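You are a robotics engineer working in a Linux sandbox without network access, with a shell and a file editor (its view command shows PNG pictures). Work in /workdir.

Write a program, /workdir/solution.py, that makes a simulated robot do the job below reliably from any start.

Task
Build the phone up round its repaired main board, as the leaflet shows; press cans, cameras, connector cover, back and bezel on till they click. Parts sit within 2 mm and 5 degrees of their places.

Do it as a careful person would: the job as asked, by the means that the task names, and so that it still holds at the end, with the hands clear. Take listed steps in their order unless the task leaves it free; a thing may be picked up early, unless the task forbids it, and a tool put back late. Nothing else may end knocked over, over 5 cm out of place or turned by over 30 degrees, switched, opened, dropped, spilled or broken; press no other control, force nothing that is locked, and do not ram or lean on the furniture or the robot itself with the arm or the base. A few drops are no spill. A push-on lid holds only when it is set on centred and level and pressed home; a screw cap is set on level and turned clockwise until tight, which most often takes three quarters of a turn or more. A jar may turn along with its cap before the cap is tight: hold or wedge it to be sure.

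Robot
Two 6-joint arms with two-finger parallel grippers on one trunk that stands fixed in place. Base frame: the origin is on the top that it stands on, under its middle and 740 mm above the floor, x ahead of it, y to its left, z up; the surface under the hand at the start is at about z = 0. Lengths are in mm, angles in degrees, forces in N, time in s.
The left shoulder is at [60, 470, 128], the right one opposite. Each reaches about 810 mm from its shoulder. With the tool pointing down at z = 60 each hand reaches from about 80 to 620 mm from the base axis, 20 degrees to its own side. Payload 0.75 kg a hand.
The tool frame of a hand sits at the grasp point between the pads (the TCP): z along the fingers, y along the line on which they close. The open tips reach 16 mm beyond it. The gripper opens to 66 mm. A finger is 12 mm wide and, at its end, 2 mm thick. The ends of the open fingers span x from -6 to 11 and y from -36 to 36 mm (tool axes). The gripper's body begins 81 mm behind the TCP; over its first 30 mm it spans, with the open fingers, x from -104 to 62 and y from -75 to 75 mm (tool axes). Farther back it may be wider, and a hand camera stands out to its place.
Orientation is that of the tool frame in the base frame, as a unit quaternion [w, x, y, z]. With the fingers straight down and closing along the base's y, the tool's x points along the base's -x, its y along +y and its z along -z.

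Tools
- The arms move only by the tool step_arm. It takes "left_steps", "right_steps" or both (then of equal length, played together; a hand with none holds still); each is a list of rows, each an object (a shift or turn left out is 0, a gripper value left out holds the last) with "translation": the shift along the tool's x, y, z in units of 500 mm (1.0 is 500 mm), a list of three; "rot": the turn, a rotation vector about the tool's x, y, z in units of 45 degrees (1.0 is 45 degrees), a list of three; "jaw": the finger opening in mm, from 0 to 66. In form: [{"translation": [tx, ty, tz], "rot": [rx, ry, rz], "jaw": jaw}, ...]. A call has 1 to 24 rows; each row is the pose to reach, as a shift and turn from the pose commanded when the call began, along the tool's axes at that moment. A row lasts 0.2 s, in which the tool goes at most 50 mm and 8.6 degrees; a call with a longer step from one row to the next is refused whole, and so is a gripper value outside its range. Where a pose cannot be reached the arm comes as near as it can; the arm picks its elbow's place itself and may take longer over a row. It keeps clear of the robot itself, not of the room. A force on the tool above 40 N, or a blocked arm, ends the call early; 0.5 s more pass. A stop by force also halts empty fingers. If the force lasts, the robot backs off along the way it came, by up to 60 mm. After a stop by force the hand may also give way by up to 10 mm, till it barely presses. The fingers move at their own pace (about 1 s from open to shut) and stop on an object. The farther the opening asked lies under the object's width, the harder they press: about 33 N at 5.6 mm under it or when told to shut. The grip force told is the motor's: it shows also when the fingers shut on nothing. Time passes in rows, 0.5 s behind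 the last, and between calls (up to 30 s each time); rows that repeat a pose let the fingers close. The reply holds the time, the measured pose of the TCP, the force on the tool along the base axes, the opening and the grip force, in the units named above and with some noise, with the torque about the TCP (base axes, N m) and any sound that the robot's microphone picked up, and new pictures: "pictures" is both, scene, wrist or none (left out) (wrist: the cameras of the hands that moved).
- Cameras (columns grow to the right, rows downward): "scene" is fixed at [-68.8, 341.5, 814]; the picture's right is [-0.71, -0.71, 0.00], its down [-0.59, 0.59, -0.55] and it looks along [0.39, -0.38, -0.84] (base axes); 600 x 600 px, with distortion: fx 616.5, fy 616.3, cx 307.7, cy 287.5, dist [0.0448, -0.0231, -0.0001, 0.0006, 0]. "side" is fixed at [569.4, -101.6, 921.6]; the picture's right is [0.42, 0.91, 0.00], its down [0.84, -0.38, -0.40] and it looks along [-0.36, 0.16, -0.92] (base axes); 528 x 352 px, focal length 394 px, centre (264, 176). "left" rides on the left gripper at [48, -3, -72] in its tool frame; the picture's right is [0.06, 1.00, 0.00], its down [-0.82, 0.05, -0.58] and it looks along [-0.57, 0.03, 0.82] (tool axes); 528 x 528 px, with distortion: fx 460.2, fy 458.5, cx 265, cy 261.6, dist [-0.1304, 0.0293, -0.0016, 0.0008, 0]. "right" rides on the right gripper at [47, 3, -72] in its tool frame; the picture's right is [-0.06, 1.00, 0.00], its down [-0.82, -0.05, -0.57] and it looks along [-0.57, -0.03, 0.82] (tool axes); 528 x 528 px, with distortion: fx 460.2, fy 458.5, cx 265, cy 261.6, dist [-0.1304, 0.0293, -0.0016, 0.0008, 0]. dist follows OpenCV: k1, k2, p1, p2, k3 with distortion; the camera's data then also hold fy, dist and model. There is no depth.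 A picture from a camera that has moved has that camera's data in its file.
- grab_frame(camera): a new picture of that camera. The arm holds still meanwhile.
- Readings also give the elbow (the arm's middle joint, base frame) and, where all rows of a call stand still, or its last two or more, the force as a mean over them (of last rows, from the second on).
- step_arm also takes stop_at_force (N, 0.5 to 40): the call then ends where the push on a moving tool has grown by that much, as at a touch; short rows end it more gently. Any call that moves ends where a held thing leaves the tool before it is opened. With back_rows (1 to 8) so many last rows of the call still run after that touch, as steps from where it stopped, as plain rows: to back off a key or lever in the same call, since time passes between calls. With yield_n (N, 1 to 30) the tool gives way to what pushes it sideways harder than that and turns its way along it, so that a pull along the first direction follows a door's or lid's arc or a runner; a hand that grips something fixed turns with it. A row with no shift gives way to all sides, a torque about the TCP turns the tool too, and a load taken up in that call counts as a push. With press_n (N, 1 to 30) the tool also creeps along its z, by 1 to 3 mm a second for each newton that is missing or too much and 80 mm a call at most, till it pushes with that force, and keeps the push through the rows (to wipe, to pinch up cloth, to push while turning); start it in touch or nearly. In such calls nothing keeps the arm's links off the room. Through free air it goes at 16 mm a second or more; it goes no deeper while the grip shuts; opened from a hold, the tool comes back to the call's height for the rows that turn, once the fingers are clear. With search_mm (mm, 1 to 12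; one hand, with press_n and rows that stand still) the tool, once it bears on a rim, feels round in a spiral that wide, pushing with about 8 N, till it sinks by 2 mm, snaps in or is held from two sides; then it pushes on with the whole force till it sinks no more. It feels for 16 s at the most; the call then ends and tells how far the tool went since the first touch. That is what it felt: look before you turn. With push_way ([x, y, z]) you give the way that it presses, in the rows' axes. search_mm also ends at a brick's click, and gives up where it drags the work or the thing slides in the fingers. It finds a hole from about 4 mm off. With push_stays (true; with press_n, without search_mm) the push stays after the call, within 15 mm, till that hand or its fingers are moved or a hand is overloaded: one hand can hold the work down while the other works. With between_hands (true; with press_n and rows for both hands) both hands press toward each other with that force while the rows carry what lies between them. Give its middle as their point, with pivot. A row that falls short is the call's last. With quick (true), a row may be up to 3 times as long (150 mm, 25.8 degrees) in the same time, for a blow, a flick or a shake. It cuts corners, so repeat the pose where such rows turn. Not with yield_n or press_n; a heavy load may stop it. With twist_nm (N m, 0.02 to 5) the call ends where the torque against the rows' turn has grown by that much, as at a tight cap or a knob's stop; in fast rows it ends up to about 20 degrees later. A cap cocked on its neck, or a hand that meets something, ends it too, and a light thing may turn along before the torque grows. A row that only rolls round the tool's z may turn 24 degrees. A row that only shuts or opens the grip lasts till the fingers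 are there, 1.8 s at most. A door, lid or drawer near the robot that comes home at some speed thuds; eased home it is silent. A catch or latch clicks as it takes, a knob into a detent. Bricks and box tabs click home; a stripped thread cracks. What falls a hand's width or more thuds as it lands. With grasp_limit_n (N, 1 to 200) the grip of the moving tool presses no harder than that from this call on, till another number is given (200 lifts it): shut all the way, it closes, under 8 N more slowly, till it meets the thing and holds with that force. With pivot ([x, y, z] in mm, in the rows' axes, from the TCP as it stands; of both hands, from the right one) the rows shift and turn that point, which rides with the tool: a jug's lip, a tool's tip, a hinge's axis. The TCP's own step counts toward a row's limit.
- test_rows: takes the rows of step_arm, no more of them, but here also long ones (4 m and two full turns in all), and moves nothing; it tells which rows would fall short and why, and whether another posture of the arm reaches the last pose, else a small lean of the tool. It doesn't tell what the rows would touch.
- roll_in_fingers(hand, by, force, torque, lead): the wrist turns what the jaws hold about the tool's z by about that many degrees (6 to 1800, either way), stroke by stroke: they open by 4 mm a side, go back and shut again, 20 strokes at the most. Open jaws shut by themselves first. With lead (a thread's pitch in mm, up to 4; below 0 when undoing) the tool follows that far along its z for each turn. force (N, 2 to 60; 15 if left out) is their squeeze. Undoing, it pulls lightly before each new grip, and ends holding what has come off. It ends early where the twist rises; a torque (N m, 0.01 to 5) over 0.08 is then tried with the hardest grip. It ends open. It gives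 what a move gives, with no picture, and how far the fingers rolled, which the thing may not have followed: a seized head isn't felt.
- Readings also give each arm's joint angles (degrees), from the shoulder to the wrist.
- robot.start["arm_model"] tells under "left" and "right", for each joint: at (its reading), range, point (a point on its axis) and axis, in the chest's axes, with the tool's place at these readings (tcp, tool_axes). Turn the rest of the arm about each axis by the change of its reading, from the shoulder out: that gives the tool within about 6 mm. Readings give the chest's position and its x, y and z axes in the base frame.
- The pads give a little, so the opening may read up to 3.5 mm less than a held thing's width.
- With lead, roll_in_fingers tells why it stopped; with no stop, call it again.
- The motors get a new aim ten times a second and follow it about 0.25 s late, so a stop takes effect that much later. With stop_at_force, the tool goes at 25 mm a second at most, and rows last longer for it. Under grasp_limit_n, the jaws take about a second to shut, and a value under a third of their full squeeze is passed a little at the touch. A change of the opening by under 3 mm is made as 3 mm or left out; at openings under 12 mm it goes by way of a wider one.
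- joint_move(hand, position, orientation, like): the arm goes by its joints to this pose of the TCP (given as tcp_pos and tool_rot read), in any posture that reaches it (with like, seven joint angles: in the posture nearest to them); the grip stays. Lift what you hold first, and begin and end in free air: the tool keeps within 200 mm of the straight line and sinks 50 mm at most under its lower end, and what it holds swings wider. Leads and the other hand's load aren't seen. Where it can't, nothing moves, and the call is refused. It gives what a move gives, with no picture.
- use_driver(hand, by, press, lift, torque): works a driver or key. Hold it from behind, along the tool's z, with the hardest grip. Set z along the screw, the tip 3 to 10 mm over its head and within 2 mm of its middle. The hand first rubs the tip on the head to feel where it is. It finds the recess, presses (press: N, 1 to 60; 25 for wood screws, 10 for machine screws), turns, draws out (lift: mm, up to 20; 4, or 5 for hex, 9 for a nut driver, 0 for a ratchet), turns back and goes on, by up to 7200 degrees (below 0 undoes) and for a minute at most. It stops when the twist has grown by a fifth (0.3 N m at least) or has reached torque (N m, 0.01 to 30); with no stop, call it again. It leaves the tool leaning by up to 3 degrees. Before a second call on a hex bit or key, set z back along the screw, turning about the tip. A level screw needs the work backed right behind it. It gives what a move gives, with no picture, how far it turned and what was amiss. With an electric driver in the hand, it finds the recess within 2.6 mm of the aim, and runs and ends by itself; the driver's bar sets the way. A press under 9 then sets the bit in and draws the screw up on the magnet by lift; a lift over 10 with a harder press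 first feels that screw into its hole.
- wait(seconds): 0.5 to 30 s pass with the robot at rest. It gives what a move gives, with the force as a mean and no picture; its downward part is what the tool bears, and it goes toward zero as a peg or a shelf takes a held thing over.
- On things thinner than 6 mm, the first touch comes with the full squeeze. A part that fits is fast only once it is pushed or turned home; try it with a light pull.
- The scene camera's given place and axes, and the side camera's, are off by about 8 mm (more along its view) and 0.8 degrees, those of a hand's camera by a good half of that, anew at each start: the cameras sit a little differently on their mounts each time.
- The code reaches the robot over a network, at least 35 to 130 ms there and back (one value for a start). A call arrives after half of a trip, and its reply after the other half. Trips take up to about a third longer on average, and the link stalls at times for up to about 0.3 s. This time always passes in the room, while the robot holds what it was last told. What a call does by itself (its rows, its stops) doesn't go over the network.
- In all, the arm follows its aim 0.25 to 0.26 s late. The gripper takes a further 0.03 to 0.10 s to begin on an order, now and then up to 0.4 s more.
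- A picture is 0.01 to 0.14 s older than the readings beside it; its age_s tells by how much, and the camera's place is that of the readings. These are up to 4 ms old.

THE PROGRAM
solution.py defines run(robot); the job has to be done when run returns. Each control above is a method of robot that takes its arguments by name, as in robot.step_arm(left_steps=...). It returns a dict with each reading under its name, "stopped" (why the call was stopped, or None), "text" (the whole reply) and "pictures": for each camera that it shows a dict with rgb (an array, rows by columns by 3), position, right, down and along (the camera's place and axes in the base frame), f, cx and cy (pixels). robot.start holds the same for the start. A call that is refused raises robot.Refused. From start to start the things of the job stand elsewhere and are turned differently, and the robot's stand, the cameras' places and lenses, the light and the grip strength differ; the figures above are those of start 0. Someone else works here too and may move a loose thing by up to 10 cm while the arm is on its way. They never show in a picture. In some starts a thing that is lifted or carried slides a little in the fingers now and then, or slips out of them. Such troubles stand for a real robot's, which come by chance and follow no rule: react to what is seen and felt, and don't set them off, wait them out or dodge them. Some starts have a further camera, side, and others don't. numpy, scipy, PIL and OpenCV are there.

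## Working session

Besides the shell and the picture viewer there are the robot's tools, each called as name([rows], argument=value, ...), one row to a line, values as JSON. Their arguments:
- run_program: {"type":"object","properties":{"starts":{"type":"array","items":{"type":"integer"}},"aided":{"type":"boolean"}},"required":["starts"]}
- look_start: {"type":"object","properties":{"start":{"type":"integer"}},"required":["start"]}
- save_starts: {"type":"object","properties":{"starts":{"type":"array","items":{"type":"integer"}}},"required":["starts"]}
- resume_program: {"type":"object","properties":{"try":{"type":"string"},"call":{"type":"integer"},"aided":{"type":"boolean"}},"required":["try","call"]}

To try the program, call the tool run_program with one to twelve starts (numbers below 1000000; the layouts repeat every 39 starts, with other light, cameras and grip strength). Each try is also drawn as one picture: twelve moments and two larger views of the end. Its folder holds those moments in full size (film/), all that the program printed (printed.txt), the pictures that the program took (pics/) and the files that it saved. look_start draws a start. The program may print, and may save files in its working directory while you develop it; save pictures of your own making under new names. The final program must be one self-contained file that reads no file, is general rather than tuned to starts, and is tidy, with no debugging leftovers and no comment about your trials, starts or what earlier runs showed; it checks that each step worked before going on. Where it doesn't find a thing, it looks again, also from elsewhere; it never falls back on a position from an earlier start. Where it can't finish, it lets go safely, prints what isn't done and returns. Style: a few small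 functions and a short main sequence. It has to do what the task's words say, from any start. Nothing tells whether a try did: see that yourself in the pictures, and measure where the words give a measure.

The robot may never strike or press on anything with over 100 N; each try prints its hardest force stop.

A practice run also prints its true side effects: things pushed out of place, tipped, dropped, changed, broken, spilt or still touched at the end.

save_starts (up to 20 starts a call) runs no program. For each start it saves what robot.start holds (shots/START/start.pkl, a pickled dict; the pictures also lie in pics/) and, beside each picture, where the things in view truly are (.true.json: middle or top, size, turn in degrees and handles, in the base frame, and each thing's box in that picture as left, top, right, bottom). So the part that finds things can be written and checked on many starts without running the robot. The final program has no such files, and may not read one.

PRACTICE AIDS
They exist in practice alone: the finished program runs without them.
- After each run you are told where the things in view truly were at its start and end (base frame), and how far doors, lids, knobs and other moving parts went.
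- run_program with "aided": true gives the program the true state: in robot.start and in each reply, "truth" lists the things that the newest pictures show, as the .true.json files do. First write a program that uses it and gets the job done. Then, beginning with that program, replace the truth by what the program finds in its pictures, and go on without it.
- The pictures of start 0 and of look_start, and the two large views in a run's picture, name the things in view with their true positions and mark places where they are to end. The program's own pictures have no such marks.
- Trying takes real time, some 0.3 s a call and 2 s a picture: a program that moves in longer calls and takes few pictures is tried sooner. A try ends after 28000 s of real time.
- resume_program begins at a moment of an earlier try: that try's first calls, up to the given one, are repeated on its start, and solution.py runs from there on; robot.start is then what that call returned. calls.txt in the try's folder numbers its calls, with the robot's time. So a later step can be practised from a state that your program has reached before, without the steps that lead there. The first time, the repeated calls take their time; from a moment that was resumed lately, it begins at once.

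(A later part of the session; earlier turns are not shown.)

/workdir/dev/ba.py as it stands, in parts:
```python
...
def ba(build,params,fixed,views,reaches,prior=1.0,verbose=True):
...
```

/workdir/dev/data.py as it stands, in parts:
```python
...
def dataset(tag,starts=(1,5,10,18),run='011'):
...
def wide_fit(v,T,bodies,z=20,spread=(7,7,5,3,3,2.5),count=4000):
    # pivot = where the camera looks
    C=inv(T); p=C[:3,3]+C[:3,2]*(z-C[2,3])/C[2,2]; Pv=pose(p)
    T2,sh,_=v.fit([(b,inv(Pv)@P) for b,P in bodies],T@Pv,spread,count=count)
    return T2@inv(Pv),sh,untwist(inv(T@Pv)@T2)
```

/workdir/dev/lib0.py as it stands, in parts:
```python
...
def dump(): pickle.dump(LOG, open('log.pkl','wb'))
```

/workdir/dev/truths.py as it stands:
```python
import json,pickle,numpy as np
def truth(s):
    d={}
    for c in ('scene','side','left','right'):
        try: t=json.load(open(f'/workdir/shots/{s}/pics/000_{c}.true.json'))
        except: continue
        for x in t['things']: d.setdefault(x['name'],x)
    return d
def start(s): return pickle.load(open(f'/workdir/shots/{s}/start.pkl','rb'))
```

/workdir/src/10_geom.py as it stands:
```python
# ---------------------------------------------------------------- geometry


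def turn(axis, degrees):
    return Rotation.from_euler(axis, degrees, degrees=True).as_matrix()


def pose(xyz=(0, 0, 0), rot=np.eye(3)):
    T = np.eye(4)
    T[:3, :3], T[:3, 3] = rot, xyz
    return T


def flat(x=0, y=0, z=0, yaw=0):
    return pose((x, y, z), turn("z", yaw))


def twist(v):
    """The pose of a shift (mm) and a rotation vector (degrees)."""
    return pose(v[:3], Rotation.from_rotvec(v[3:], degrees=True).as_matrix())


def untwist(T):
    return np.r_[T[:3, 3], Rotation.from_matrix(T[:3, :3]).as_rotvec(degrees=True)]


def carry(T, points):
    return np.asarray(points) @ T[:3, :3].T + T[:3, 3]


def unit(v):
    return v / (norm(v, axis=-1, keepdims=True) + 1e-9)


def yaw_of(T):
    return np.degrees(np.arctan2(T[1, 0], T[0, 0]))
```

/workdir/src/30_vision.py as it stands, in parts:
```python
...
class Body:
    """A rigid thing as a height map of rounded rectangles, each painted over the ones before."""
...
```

View /workdir/dev/m.png

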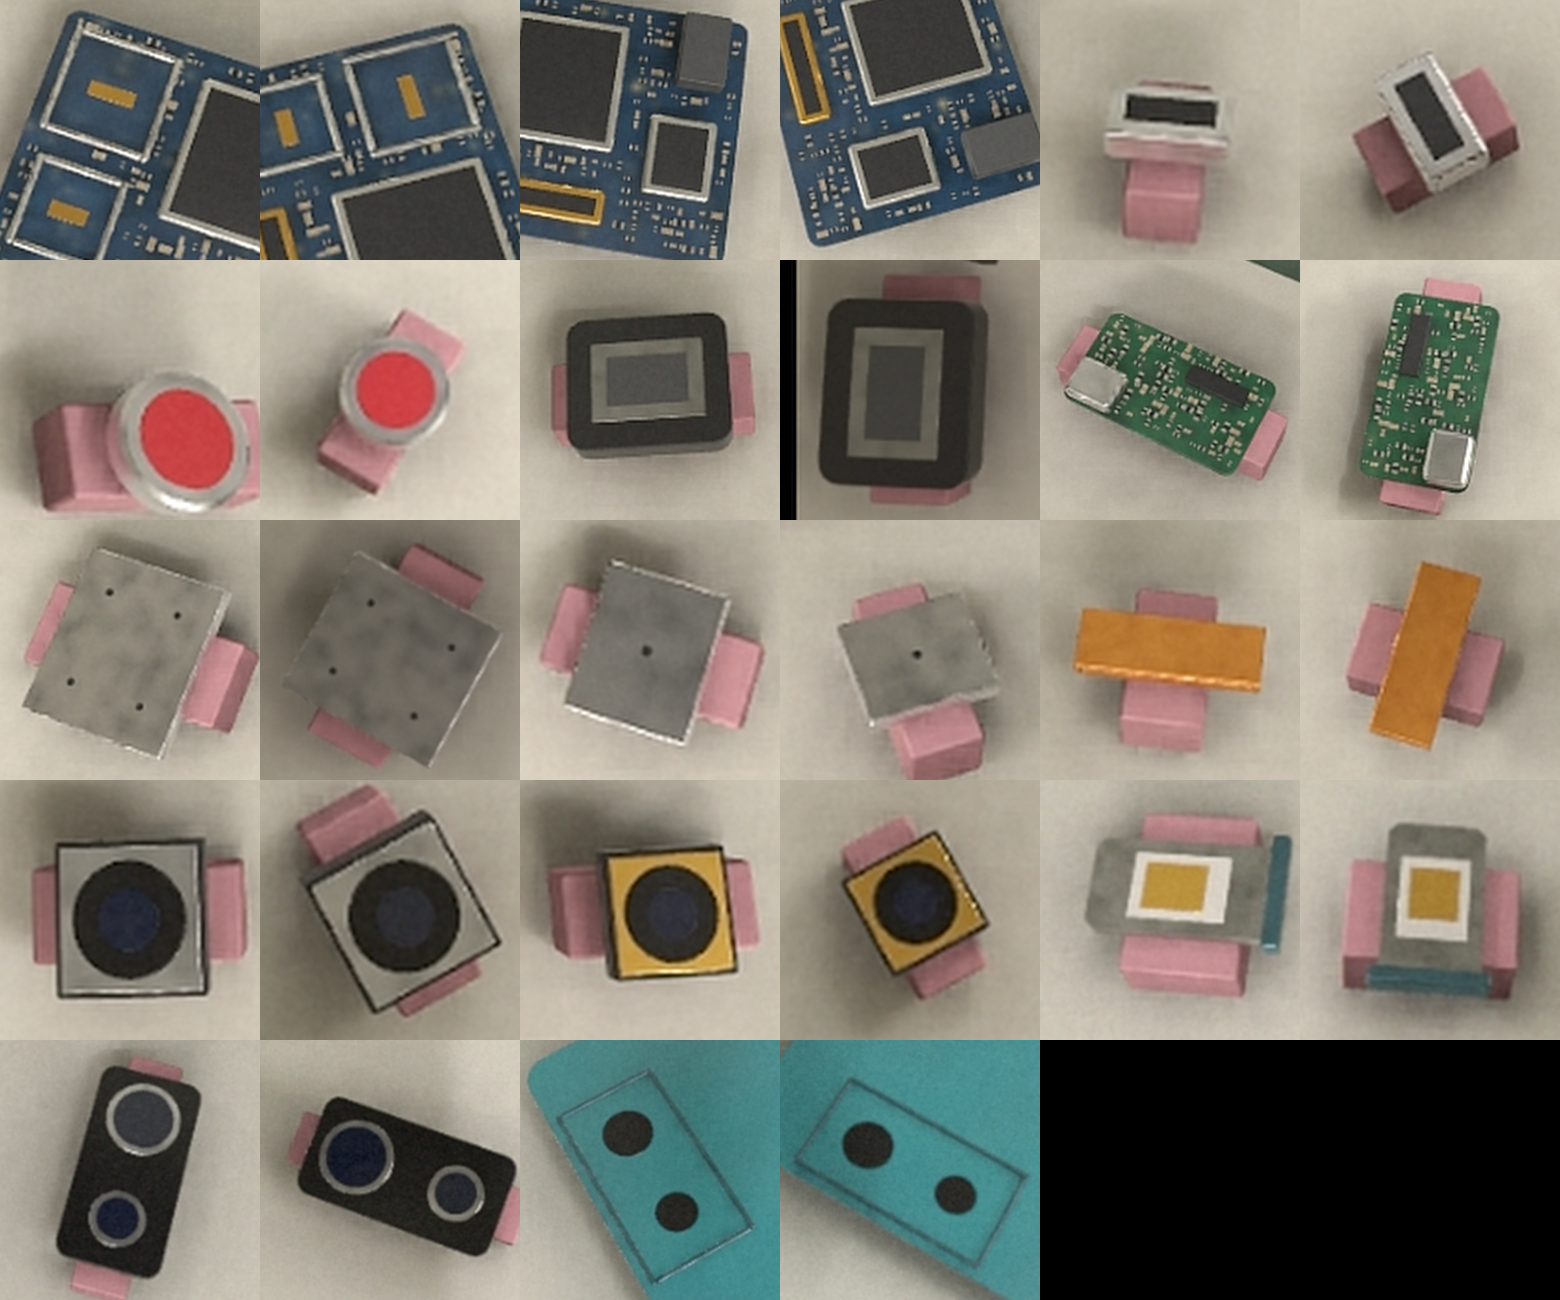

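```bash
cd /workdir; cat > dev/ba_mats.py <<'E'
exec(open('dev/head.py').read()); exec(open('dev/ba.py').read()); exec(open('dev/data.py').read())
MAT,PINK,NAVY,TIN,DARK,GOLD,GREEN,RED,ORANGE,GREY,WHITE,CYAN,TEAL,LENS,SHINY=(200,195,180),(185,112,122),(35,58,90),(140,140,135),(42,42,42),(190,140,40),(45,95,58),(200,45,50),(205,125,40),(100,100,98),(232,230,222),(50,138,143),(40,80,88),(30,35,65),(185,183,178)
class V:
    def __init__(s,p): s.p=p; s.k=''
    def __call__(s,name,val): return s.p.setdefault(s.k+name,val)
def parts(p):
    v=V(p); o={}
    def box(n,x,y,w,h,r,t,c,fx=False,fr=True):
        return (x if fx else v(n+'x',x),y if fx else v(n+'y',y),v(n+'w',w),v(n+'h',h),r if fr else v(n+'r',r),t if not isinstance(t,tuple) else v(*t),c)
    def disc(n,x,y,d,t,c,fx=True):
        d=v(n+'d',d); return (x if fx else v(n+'x',x),y if fx else v(n+'y',y),d,d,d/2,t if not isinstance(t,tuple) else v(*t),c)
    def ring(n,x,y,w,h,t,c,w2,h2,t2,c2):
        a=box(n,x,y,w,h,0,(n+'z',t),c); return [a,(a[0],a[1],v(n+'w2',w2),v(n+'h2',h2),0,t2,c2)]
    v.k='board.'; t=v('t',1.1)
    L=ring('L',-19.2,9.2,14.4,14.4,2.4,SHINY,12.8,12.8,t,NAVY); S=ring('S',-19.2,-8,12.4,12.4,2.4,SHINY,10.8,10.8,t,NAVY)
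    o['board']=[box('',0,0,57,38,2,t,NAVY,1,0),*L,box('Lp',*L[0][:2],6,2.4,0,t+.1,GOLD,1),*S,box('Sp',*S[0][:2],5,2.4,0,t+.1,GOLD,1),
      *ring('A',1,5,18,20,2.3,SHINY,16,18,v('Az2',2.0),DARK),*ring('B',20,-4,10,12,2.3,SHINY,8,10,v('Bz2',2.0),DARK),*ring('C',1,-13.5,18,5,2.3,GOLD,16,3,v('Cz2',2.),DARK),box('J',21,13.5,7,11,.5,('Jz',5),(80,80,82))]
    v.k='ear.'; o['ear']=[box('',0,0,13,7,.3,('t',3.5),SHINY,1),box('a',0,0,9.5,3.5,0,v('t',0)+.1,DARK,1)]
    v.k='motor.'; o['motor']=[disc('',0,0,10,('t',3.5),(150,148,145)),disc('a',0,0,7,v('t',0)+.1,RED)]
    v.k='spk.'; o['spk']=[box('',0,0,22,19,2.5,('t',4.6),DARK,1,0),box('a',0,0,15,11,0,('az',4.9),(120,118,108),1),box('b',0,0,11,7,0,v('az',0)+.05,(75,77,78),1)]
    v.k='chg.'; o['chg']=[box('',0,0,32,19,2,('t',1.1),GREEN,1,0),box('a',-10.5,-5.3,9,7.5,1,('az',4),(165,165,160)),box('b',7,4.8,11,3.3,0,('bz',2),DARK)]
    v.k='Lcan.'; o['Lcan']=[box('',0,0,20,22,0,('t',2),TIN,1)]+[disc('a',a*v('px',5.3),b*v('py',6.2),1.3,v('t',0),DARK) for a in(-1,1) for b in(-1,1)]
    v.k='Scan.'; o['Scan']=[box('',0,0,12,14,0,('t',2),TIN,1),disc('a',0,0,1.3,v('t',0),DARK)]
    v.k='cover.'; o['cover']=[box('',0,0,20,7,0,('t',2),ORANGE,1)]
    v.k='Lcam.'; o['Lcam']=[box('',0,0,12,12,0,('t',3.6),DARK,1),box('a',0,0,11,11,0,('az',4),TIN,1),disc('b',0,0,9,('bz',4.8),DARK)]
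    v.k='Scam.'; o['Scam']=[box('',0,0,10,10,0,('t',3),DARK,1),box('a',0,0,9,9,0,('az',3.4),GOLD,1),disc('b',0,0,7.5,('bz',4.2),DARK)]
    v.k='back.'; t=v('t',1.1); R=box('R',-19,42,19,35,0,('Rz',2),CYAN)
    o['back']=[box('',0,0,60,144,4,t,CYAN,1,0),disc('a',-19,50.3,9,t,DARK,0),disc('b',-19,33.3,7,t,DARK,0)]
    v.k='bat.'; o['bat']=[box('',0,0,54,52,1.5,('t',4),WHITE,1),box('a',0,22,54,8,0,v('t',0),(210,165,30))]
    v.k='coil.'; t=v('t',.8); o['coil']=[box('',0,0,54,52,1,t,DARK,1),disc('a',0,0,44,('az',1),ORANGE),disc('b',0,0,20,('bz',.9),DARK)]
    v.k='sim.'; o['sim']=[box('',-1,0,23,13,2,('t',2),(120,120,112)),box('a',-1,0,12,9,0,v('t',0)+.1,WHITE),box('b',-1.6,0,7,6,0,v('t',0)+.1,GOLD),box('c',11.5,0,2,15,0,('cz',3),(50,95,105))]
    v.k='bez.'; o['bez']=[box('',0,0,17,33,2.5,('t',1.6),(32,32,32),1,0)]
    for n,y,d in (('a',8.5,12.5),('b',-8.5,10)): A=disc(n,0,y,d,('az',2.1),TIN,0); o['bez']+=[A,disc(n+'2',*A[:2],d-2.4,('a2z',2.1),LENS)]
    return o
HOME=dict(board=(-35,-85),ear=(48,35),motor=(45,-85),spk=(-40,90),chg=(30,90),Lcan=(-45,-20),Scan=(0,-20),cover=(48,-20),Lcam=(-45,35),Scam=(0,35),back=(45,-30),bat=(-50,-80),coil=(-50,0),sim=(-62,85),bez=(10,90))
BARS=dict(board=(40,18),ear=(7.5,14),motor=(16,6),spk=(28,10),chg=(38,10),Lcan=(27,12),Scan=(19,8),cover=(9,14),Lcam=(18,7),Scam=(16,6),back=(30,100),bat=(30,30),coil=(30,30),sim=(14,21),bez=(9,39))
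GROUP=dict(small=list(HOME)[:10],wide=list(HOME)[10:])
def builder(tag):
    def build(p):
        v=V(p); o=parts(p); v.k=tag+'.'
        mat=[(v('x',0),v('y',0),v('w',170 if tag=='small' else 190),v('h',250),v('r',6),v('t',5),MAT)]
        for n in GROUP[tag]:
            v.k=n+'.bar'; mat.append((*HOME[n],v('w',BARS[n][0]),v('h',BARS[n][1]),.5,13,PINK))
        return [(0,mat,np.eye(4))]+[(0,o[n],flat(HOME[n][0]+(V(p)('sim.dx',0) if n=='sim' else 0)*0,HOME[n][1],13)) for n in GROUP[tag]]
    return build
if __name__=='__main__':
  res={}
  for tag in ('small','wide'):
    P={}; build=builder(tag); B=[(Body(b,s),T) for b,s,T in build(P)]; views=[]
    for v,T in dataset(tag):
        T2,sh,m=wide_fit(v,T,B,13)
        if sh>.42: views.append([v,T2])
    print(len(views))
    fixed=[n for n in P if n.split('.')[0] not in GROUP[tag]+[tag]]
    P=ba(build,P,fixed,views,[(5,1),(4,1),(3,1),(2.5,1),(2,1),(2,1)],verbose=False)
    res[tag]=(P,{v.key:T for v,T in views})
  pickle.dump(res,open('dev/mats.pkl','wb'))
E
time python3 dev/ba_mats.py
```

```text
77
board.t=1.67, board.Lx=-18.99, board.Ly=8.89, board.Lw=15.06, board.Lh=14.95, board.Lz=1.86, board.Lw2=13.17, board.Lh2=13.19, board.Sx=-18.98, board.Sy=-8.08, board.Sw=12.51, board.Sh=12.47, board.Sz=1.88, board.Sw2=10.67, board.Sh2=10.70, board.w=56.65, board.h=38.00, board.r=2.09, board.Lpw=6.36, board.Lph=2.20, board.Spw=5.15, board.Sph=2.18, board.Az2=2.00?, board.Ax=0.97, board.Ay=5.00, board.Aw=17.88, board.Ah=20.00, board.Az=2.07, board.Aw2=15.55, board.Ah2=17.64, board.Bz2=2.00?, board.Bx=20.00, board.By=-4.03, board.Bw=9.90, board.Bh=11.89, board.Bz=2.10, board.Bw2=7.55, board.Bh2=9.64, board.Cz2=2.00?, board.Cx=0.98, board.Cy=-13.52, board.Cw=17.83, board.Ch=4.94, board.Cz=2.09, board.Cw2=15.57, board.Ch2=2.64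, board.Jx=21.51, board.Jy=12.46, board.Jw=7.08, board.Jh=11.20, board.Jz=4.68, ear.w=12.69, ear.h=6.83, ear.t=3.83, ear.aw=9.45, ear.ah=3.52, motor.d=9.89, motor.t=3.48, motor.ad=7.09, spk.w=21.90, spk.h=18.50, spk.r=2.76, spk.t=4.72, spk.aw=15.14, spk.ah=11.20, spk.az=4.96, spk.bw=11.03, spk.bh=6.98, chg.w=32.59, chg.h=18.65, chg.r=2.25, chg.t=0.82, chg.ax=-10.97, chg.ay=-5.20, chg.aw=8.45, chg.ah=6.75, chg.az=3.54, chg.bx=7.06, chg.by=4.11, chg.bw=11.13, chg.bh=4.01, chg.bz=1.17, Lcan.w=19.92, Lcan.h=21.31, Lcan.t=2.37, Lcan.px=5.00, Lcan.py=6.00, Lcan.ad=0.92, Scan.w=11.76, Scan.h=13.27, Scan.t=2.39, Scan.ad=0.92, cover.w=19.95, cover.h=6.90, cover.t=2.19, Lcam.w=12.00?, Lcam.h=12.00?, Lcam.t=3.60?, Lcam.aw=12.20, Lcam.ah=12.51, Lcam.az=4.07, Lcam.bd=9.41, Lcam.bz=4.12, Scam.w=10.21, Scam.h=9.91, Scam.t=3.41, Scam.aw=9.01, Scam.ah=9.86, Scam.az=3.81, Scam.bd=7.48, Scam.bz=3.89, small.x=0.02, small.y=-0.07, small.w=169.87, small.h=249.79, small.r=6.42, small.t=4.99, board.barw=41.14?, board.barh=18.07, ear.barw=7.83, ear.barh=15.76, motor.barw=15.88, motor.barh=6.82, spk.barw=27.84, spk.barh=9.88, chg.barw=39.88, chg.barh=9.94, Lcan.barw=27.83, Lcan.barh=10.84, Scan.barw=19.80, Scan.barh=7.96, cover.barw=8.79, cover.barh=15.79, Lcam.barw=17.81, Lcam.barh=7.78, Scam.barw=15.80, Scam.barh=6.79
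52
back.t=0.13, back.Rx=-19.00?, back.Ry=42.00?, back.Rw=19.00?, back.Rh=35.00?, back.Rz=2.00?, back.w=60.29, back.h=144.34, back.r=4.87, back.ad=8.81, back.ax=-19.00, back.ay=50.32, back.bd=7.02, back.bx=-19.00, back.by=33.33, bat.w=53.98?, bat.h=51.94?, bat.t=3.40, bat.ax=0.05, bat.ay=21.60, bat.aw=52.67, bat.ah=7.65, coil.t=-0.45, coil.w=53.80, coil.h=51.82, coil.ad=43.55, coil.az=0.03, coil.bd=19.68, coil.bz=0.01, sim.x=-1.06, sim.y=0.04, sim.w=23.18, sim.h=13.01, sim.t=0.37, sim.ax=-1.05, sim.ay=-0.03, sim.aw=12.43, sim.ah=8.96, sim.bx=-1.65, sim.by=0.03, sim.bw=7.94, sim.bh=6.27, sim.cx=11.30, sim.cy=0.03, sim.cw=2.51, sim.ch=15.00, sim.cz=1.14, bez.w=16.84, bez.h=32.95, bez.r=2.66, bez.t=1.07, bez.ad=12.22, bez.ax=-0.02, bez.ay=8.47, bez.az=1.45, bez.a2d=9.75, bez.a2z=1.56, bez.bd=9.02, bez.bx=-0.01, bez.by=-8.52, bez.b2d=6.55, wide.x=-0.02, wide.y=-0.05, wide.w=190.08, wide.h=250.12, wide.r=6.31, wide.t=3.83, back.barw=30.78, back.barh=99.98?, bat.barw=30.00?, bat.barh=30.00?, coil.barw=31.18, coil.barh=31.16, sim.barw=14.56, sim.barh=21.51, bez.barw=8.61, bez.barh=39.41, sim.dx=0.00?
real	1m51.127s
user	1m59.943s
sys	0m8.709s
```

```bash
cd /workdir; ls; ls dev src runs
```

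```text
dev
pics
runs
shots
solution.py
src
start0
dev:
Ts.pkl
an.py
ba.py
ba_frame.py
ba_mats.py
cam.py
data.py
e1.py
e2.py
e3.py
e4.py
frame.pkl
frame_poses.pkl
frame_poses2.pkl
head.py
kin.py
lib0.py
m.png
mat_poses.pkl
mats.pkl
mont.py
t.py
truths.py

runs:
003_start1
004_start0
005_start1
006_start1
007_start1
008_start1
009_start1
009_start2
010_start1
011_start1
011_start10
011_start18
011_start5

src:
10_geom.py
30_vision.py
```

```bash
cd /workdir; cat src/10_geom.py; cat src/30_vision.py
```

```text
# ---------------------------------------------------------------- geometry


def turn(axis, degrees):
    return Rotation.from_euler(axis, degrees, degrees=True).as_matrix()


def pose(xyz=(0, 0, 0), rot=np.eye(3)):
    T = np.eye(4)
    T[:3, :3], T[:3, 3] = rot, xyz
    return T


def flat(x=0, y=0, z=0, yaw=0):
    return pose((x, y, z), turn("z", yaw))


def twist(v):
    """The pose of a shift (mm) and a rotation vector (degrees)."""
    return pose(v[:3], Rotation.from_rotvec(v[3:], degrees=True).as_matrix())


def untwist(T):
    return np.r_[T[:3, 3], Rotation.from_matrix(T[:3, :3]).as_rotvec(degrees=True)]


def carry(T, points):
    return np.asarray(points) @ T[:3, :3].T + T[:3, 3]


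def unit(v):
    return v / (norm(v, axis=-1, keepdims=True) + 1e-9)


def yaw_of(T):
    return np.degrees(np.arctan2(T[1, 0], T[0, 0]))


# ---------------------------------------------------------------- seeing


def outline(x, y, w, h, r, spacing):
    """Points round a rounded rectangle, and the outward normals there."""
    points, normals = [], []
    for k, (u, v) in enumerate([(1, 1), (-1, 1), (-1, -1), (1, -1)]):
        corner = np.array([u * (w / 2 - r), v * (h / 2 - r)])
        n = int(np.ceil(r * 1.57 / spacing))
        a = np.pi / 2 * (k + (np.arange(n) + .5) / max(n, 1))
        arc = np.c_[np.cos(a), np.sin(a)]
        out = np.array([(0, 1), (-1, 0), (0, -1), (1, 0)][k])
        length = (h if k % 2 else w) - 2 * r
        n = int(round(length / spacing))
        along = np.outer((np.arange(n) + .5) / max(n, 1) * length, (-out[1], out[0]))
        points += [corner + r * arc, corner + r * out + along]
        normals += [arc, np.tile(out, (n, 1))]
    return np.vstack(points) + (x, y), np.vstack(normals)


class Body:
    """A rigid thing as a height map of rounded rectangles, each painted over the ones before."""
    CELL = .1

    def __init__(self, bottom, shapes):
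        self.bottom, self.shapes = bottom, shapes
        self.tops = np.array([-np.inf] + [s[5] for s in shapes])
        self.colours = np.array([(0, 0, 0)] + [s[6] for s in shapes], float)
        self.half = np.max([np.abs(s[:2]) + np.array(s[2:4]) / 2 for s in shapes], 0) + 1
        self.map = np.zeros((2 * self.half / self.CELL).astype(int)[::-1], np.uint8)
        for k, shape in enumerate(shapes, 1):
            rim = (outline(*shape[:5], self.CELL)[0] + self.half) / self.CELL
            cv2.fillConvexPoly(self.map, rim.astype(np.int32), k)
        self.levels = np.unique(np.r_[self.tops[1:], np.arange(bottom, self.tops.max(), .3)])[::-1]
        self.points, self.tangents = map(np.vstack, zip(*map(self.edges, range(len(shapes)))))

    def at(self, xy):
        cell = ((xy + self.half) / self.CELL).astype(int)
        return self.map[cell[..., 1].clip(0, len(self.map) - 1), cell[..., 0].clip(0, self.map.shape[1] - 1)]

    def edges(self, k):
        """Points on the upper and lower edges of one shape, with the edges' directions."""
        shape = self.shapes[k]
        xy, out = outline(*shape[:5], np.clip(max(shape[2:4]) / 40, .7, 3))
        inner, outer = self.at(xy - .2 * out), self.at(xy + .2 * out)
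        high = np.maximum(self.tops[inner], self.tops[outer])
        low = np.minimum(self.tops[inner], self.tops[outer]).clip(self.bottom)
        own = (inner == k + 1) & (outer <= k)
        step = own & (high - low > .3)
        tangent = np.c_[-out[:, 1], out[:, 0], 0 * high]
        return np.r_[np.c_[xy, high][own], np.c_[xy, low][step]], np.r_[tangent[own], tangent[step]]

    def cast(self, T, rays):
        """Depth and colour where the camera's rays meet this body, whose pose in the camera is T."""
        eye, rays = inv(T)[:3, 3], rays @ T[:3, :3]
        depth, colour = np.full(len(rays), np.inf), np.zeros((len(rays), 3))
        t = (self.levels - eye[2]) / np.minimum(rays[:, 2:], -1e-3)
        ends = eye[:2] + t[:, [0, -1], None] * rays[:, None, :2]
        near = np.flatnonzero(((ends.min(1) < self.half) & (ends.max(1) > -self.half)).all(1) & (t[:, 0] > 0))
        shape = self.at(eye[:2] + t[near, :, None] * rays[near, None, :2])
        inside = self.tops[shape] >= self.levels
        hit = np.flatnonzero(inside.any(1))
        level = inside[hit].argmax(1)
        shape = shape[hit, level]
        shade = np.where(self.tops[shape] > self.levels[level], .8, 1)
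        depth[near[hit]], colour[near[hit]] = t[near[hit], level], self.colours[shape] * shade[:, None]
        return depth, colour


class View:
    """One picture. A scene is a list of bodies, each with its pose in the camera."""

    def __init__(self, picture):
        self.rgb = cv2.GaussianBlur(picture["rgb"].astype(np.float32), (0, 0), .7)
        self.f = np.array([picture["f"], picture.get("fy", picture["f"])])
        self.centre = np.array([picture["cx"], picture["cy"]])
        self.dist = picture.get("dist", np.zeros(5))
        axes = np.array([picture["right"], picture["down"], picture["along"]]).T
        self.given = pose(picture["position"], Rotation.from_matrix(axes).as_matrix())
        self.clear = np.zeros(self.rgb.shape[:2], np.uint8)
        self.clear[4:-4, 4:-4] = 1

    def pixels(self, points):
        k1, k2, p1, p2, k3 = self.dist
        x, y = np.moveaxis(points[..., :2] / np.maximum(points[..., 2:], 1e-3), -1, 0).clip(-1.2, 1.2)
        r = x * x + y * y
        radial = 1 + r * (k1 + r * (k2 + r * k3))
        return np.stack([x * radial + 2 * p1 * x * y + p2 * (r + 2 * x * x),
                         y * radial + 2 * p2 * x * y + p1 * (r + 2 * y * y)], -1) * self.f + self.centre

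    def sample(self, uv, image=None):
        image = self.rgb if image is None else image
        return cv2.remap(image, uv.astype(np.float32), None, cv2.INTER_LINEAR)

    def shows(self, uv):
        return self.clear[uv[..., 1].clip(0, len(self.clear) - 1).astype(int),
                          uv[..., 0].clip(0, self.clear.shape[1] - 1).astype(int)] > 0

    def edges(self, bodies, others=()):
        """The bodies' edge points that should show: place, normal in the picture and change of colour."""
        points = np.vstack([carry(T, body.points) for body, T in bodies])
        tangents = np.vstack([body.tangents @ T[:3, :3].T for body, T in bodies])
        index = np.flatnonzero(self.shows(self.pixels(points)))
        points, across = points[index], unit(np.cross(points[index], tangents[index]))
        aside = across * points[:, 2:] * 1.3 / self.f[0]
        rays = np.r_[points + aside, points - aside] / np.tile(points[:, 2:], (2, 1))
        depth, colour = np.full(len(rays), np.inf), np.tile(np.array(TABLE, float), (len(rays), 1))
        for body, T in [*bodies, *others]:
            d, c = body.cast(T, rays)
            colour[d < depth], depth = c[d < depth], np.minimum(d, depth)
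        ahead, behind = colour.reshape(2, -1, 3)
        good = (norm(ahead - behind, axis=1) > 22) & (norm(unit(ahead) - unit(behind), axis=1) +
                                                      np.abs(np.log(ahead.sum(1) / behind.sum(1))) > .25)
        good &= np.abs(depth.reshape(2, -1).min(0) - points[:, 2]) < 1 + points[:, 2] / 150
        normals = unit(self.pixels(points + aside) - self.pixels(points - aside))
        return points[good], normals[good], (ahead - behind)[good], index[good]

    def slopes(self, uv, normals, change, reach):
        """How fast the colour changes the expected way, every half pixel across each edge."""
        line = uv[:, None] + np.arange(-reach - 1, reach + 1.1, .5)[:, None] * normals[:, None]
        value = (self.sample(line) * unit(change)[:, None]).sum(2)
        return (value[:, 2:] - value[:, :-2]) * self.shows(line[:, 1:-1])

    def offsets(self, uv, normals, change, reach):
        """How far along its normal each edge truly lies, and a weight for that."""
        slope = self.slopes(uv, normals, change, reach)
        steps = np.arange(-reach, reach + .1, .5)
        before, middle, after = slope[:, :-2], slope[:, 1:-1], slope[:, 2:]
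        peaks = np.where((middle > before) & (middle >= after) & (before * after != 0), middle, 0)
        best = (np.sqrt(peaks.clip(0)) * np.exp(-(steps / reach) ** 2 / 2)).argmax(1)
        a, b, c, peak = (x[np.arange(len(uv)), best] for x in (before, middle, after, peaks))
        fine = .25 * (a - c) / np.minimum(a - 2 * b + c, -1e-6)
        return steps[best] + fine.clip(-.3, .3), ((peak - 2) / 6).clip(0, 1)

    def search(self, points, normals, change, T, spread, count):
        """Coarse to fine, the shifts and turns of pose T under which the edges match the picture best."""
        random = np.random.default_rng(0)
        some = random.permutation(len(points))[:160]
        points, normals, change = points[some], normals[some], change[some]
        aside = np.c_[normals, 0 * normals[:, 0]] * points[:, 2:] / self.f[0]
        size = norm(change, axis=1).clip(40)
        moves = random.uniform(-2, 2, (count, 6)) * spread
        moves[0] = 0
        blur = np.clip(norm(spread[:3]) * self.f[0] / T[2, 3] / 4, 2, 7)
        for stage in range(5):
            image = cv2.GaussianBlur(self.rgb, (0, 0), blur / 2)
            sides = carry(inv(T), np.r_[points + blur * aside, points - blur * aside]).astype(np.float32)
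            scores = []
            for part in np.array_split(moves, len(moves) // 1000 + 1):
                turned = T[:3, :3] @ Rotation.from_rotvec(part[:, 3:], degrees=True).as_matrix()
                uv = self.pixels(sides @ np.float32(turned).mT + np.float32(carry(T, part[:, None, :3])))
                ahead, behind = np.split(self.sample(uv, image), 2, axis=1)
                along = ((ahead - behind) * unit(change)).sum(2)
                across = norm(ahead - behind - along[..., None] * unit(change), axis=2)
                seen = np.logical_and(*np.split(self.shows(uv), 2, axis=1))
                scores.append((np.tanh(2 * (along - across * (along > 0)) / size) * seen).mean(1))
            best = moves[np.argsort(-np.concatenate(scores))[:24]]
            moves = np.repeat(best, 25, 0)
            moves += random.normal(0, .4 * .6 ** stage, moves.shape) * self.shake(points, T, spread, blur)
            moves[::25] = best
            blur = max(1.5, blur * .7)
        return best

    def shake(self, points, T, spread, blur):
        """The size of a search step for each shift and turn."""
        uv = self.pixels(points)
        local = carry(inv(T), points)
        gain = [np.abs(self.pixels(carry(T @ twist(e), local)) - uv).max(1).mean() for e in np.eye(6)]
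        return np.minimum(spread, 3 * blur / np.array(gain))

    def align(self, points, normals, change, T, spread, move, reaches):
        """Refine a move of pose T by least squares. Gives the move, the share of edges met, and how sure it is."""
        local, prior = carry(inv(T), points), np.diag(np.maximum(spread, 1e-3) ** -2.)
        for reach in reaches:
            uv = self.pixels(carry(T @ twist(move), local))
            offset, weight = self.offsets(uv, normals, change, reach)
            J = np.stack([((self.pixels(carry(T @ twist(move + e / 100), local)) - uv) * normals).sum(1) * 100
                          for e in np.eye(6)], 1)
            step = np.zeros(6)
            for _ in range(4):
                miss = offset - J @ step
                w = weight / (1 + (4 * miss / reach) ** 2) ** 2 / EDGE_NOISE ** 2
                information = J.T @ (J * w[:, None])
                step = np.linalg.solve(information + prior, J.T @ (w * offset) - prior @ move)
            move = move + step
        met = (weight > .1) * np.exp(-(miss / 1.2) ** 2)
        return move, met.sum() / max(self.shows(uv).sum(), .6 * len(uv)), information

    def fit(self, bodies, T, spread, others=(), count=600):
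        """Find a rigid group of bodies near pose T; the bodies' poses are given in that frame."""
        spread = np.array(spread, float)
        edges = self.edges([(body, T @ P) for body, P in bodies], others)[:3]
        if len(edges[0]) < 12:
            return T, 0, np.zeros((6, 6))
        starts = [np.zeros(6), *(self.search(*edges, T, spread, count)[[0, 4, 12]] if count else [])]
        move = max((self.align(*edges, T, spread, m, (5, 4, 3)) for m in starts), key=lambda found: found[1])[0]
        edges = self.edges([(body, T @ twist(move) @ P) for body, P in bodies], others)[:3]
        if len(edges[0]) < 12:
            return T, 0, np.zeros((6, 6))
        points = carry(T @ inv(twist(move)) @ inv(T), edges[0])
        move, share, information = self.align(points, *edges[1:], T, spread, move, (3, 2.5, 2))
        return T @ twist(move), share, information
```

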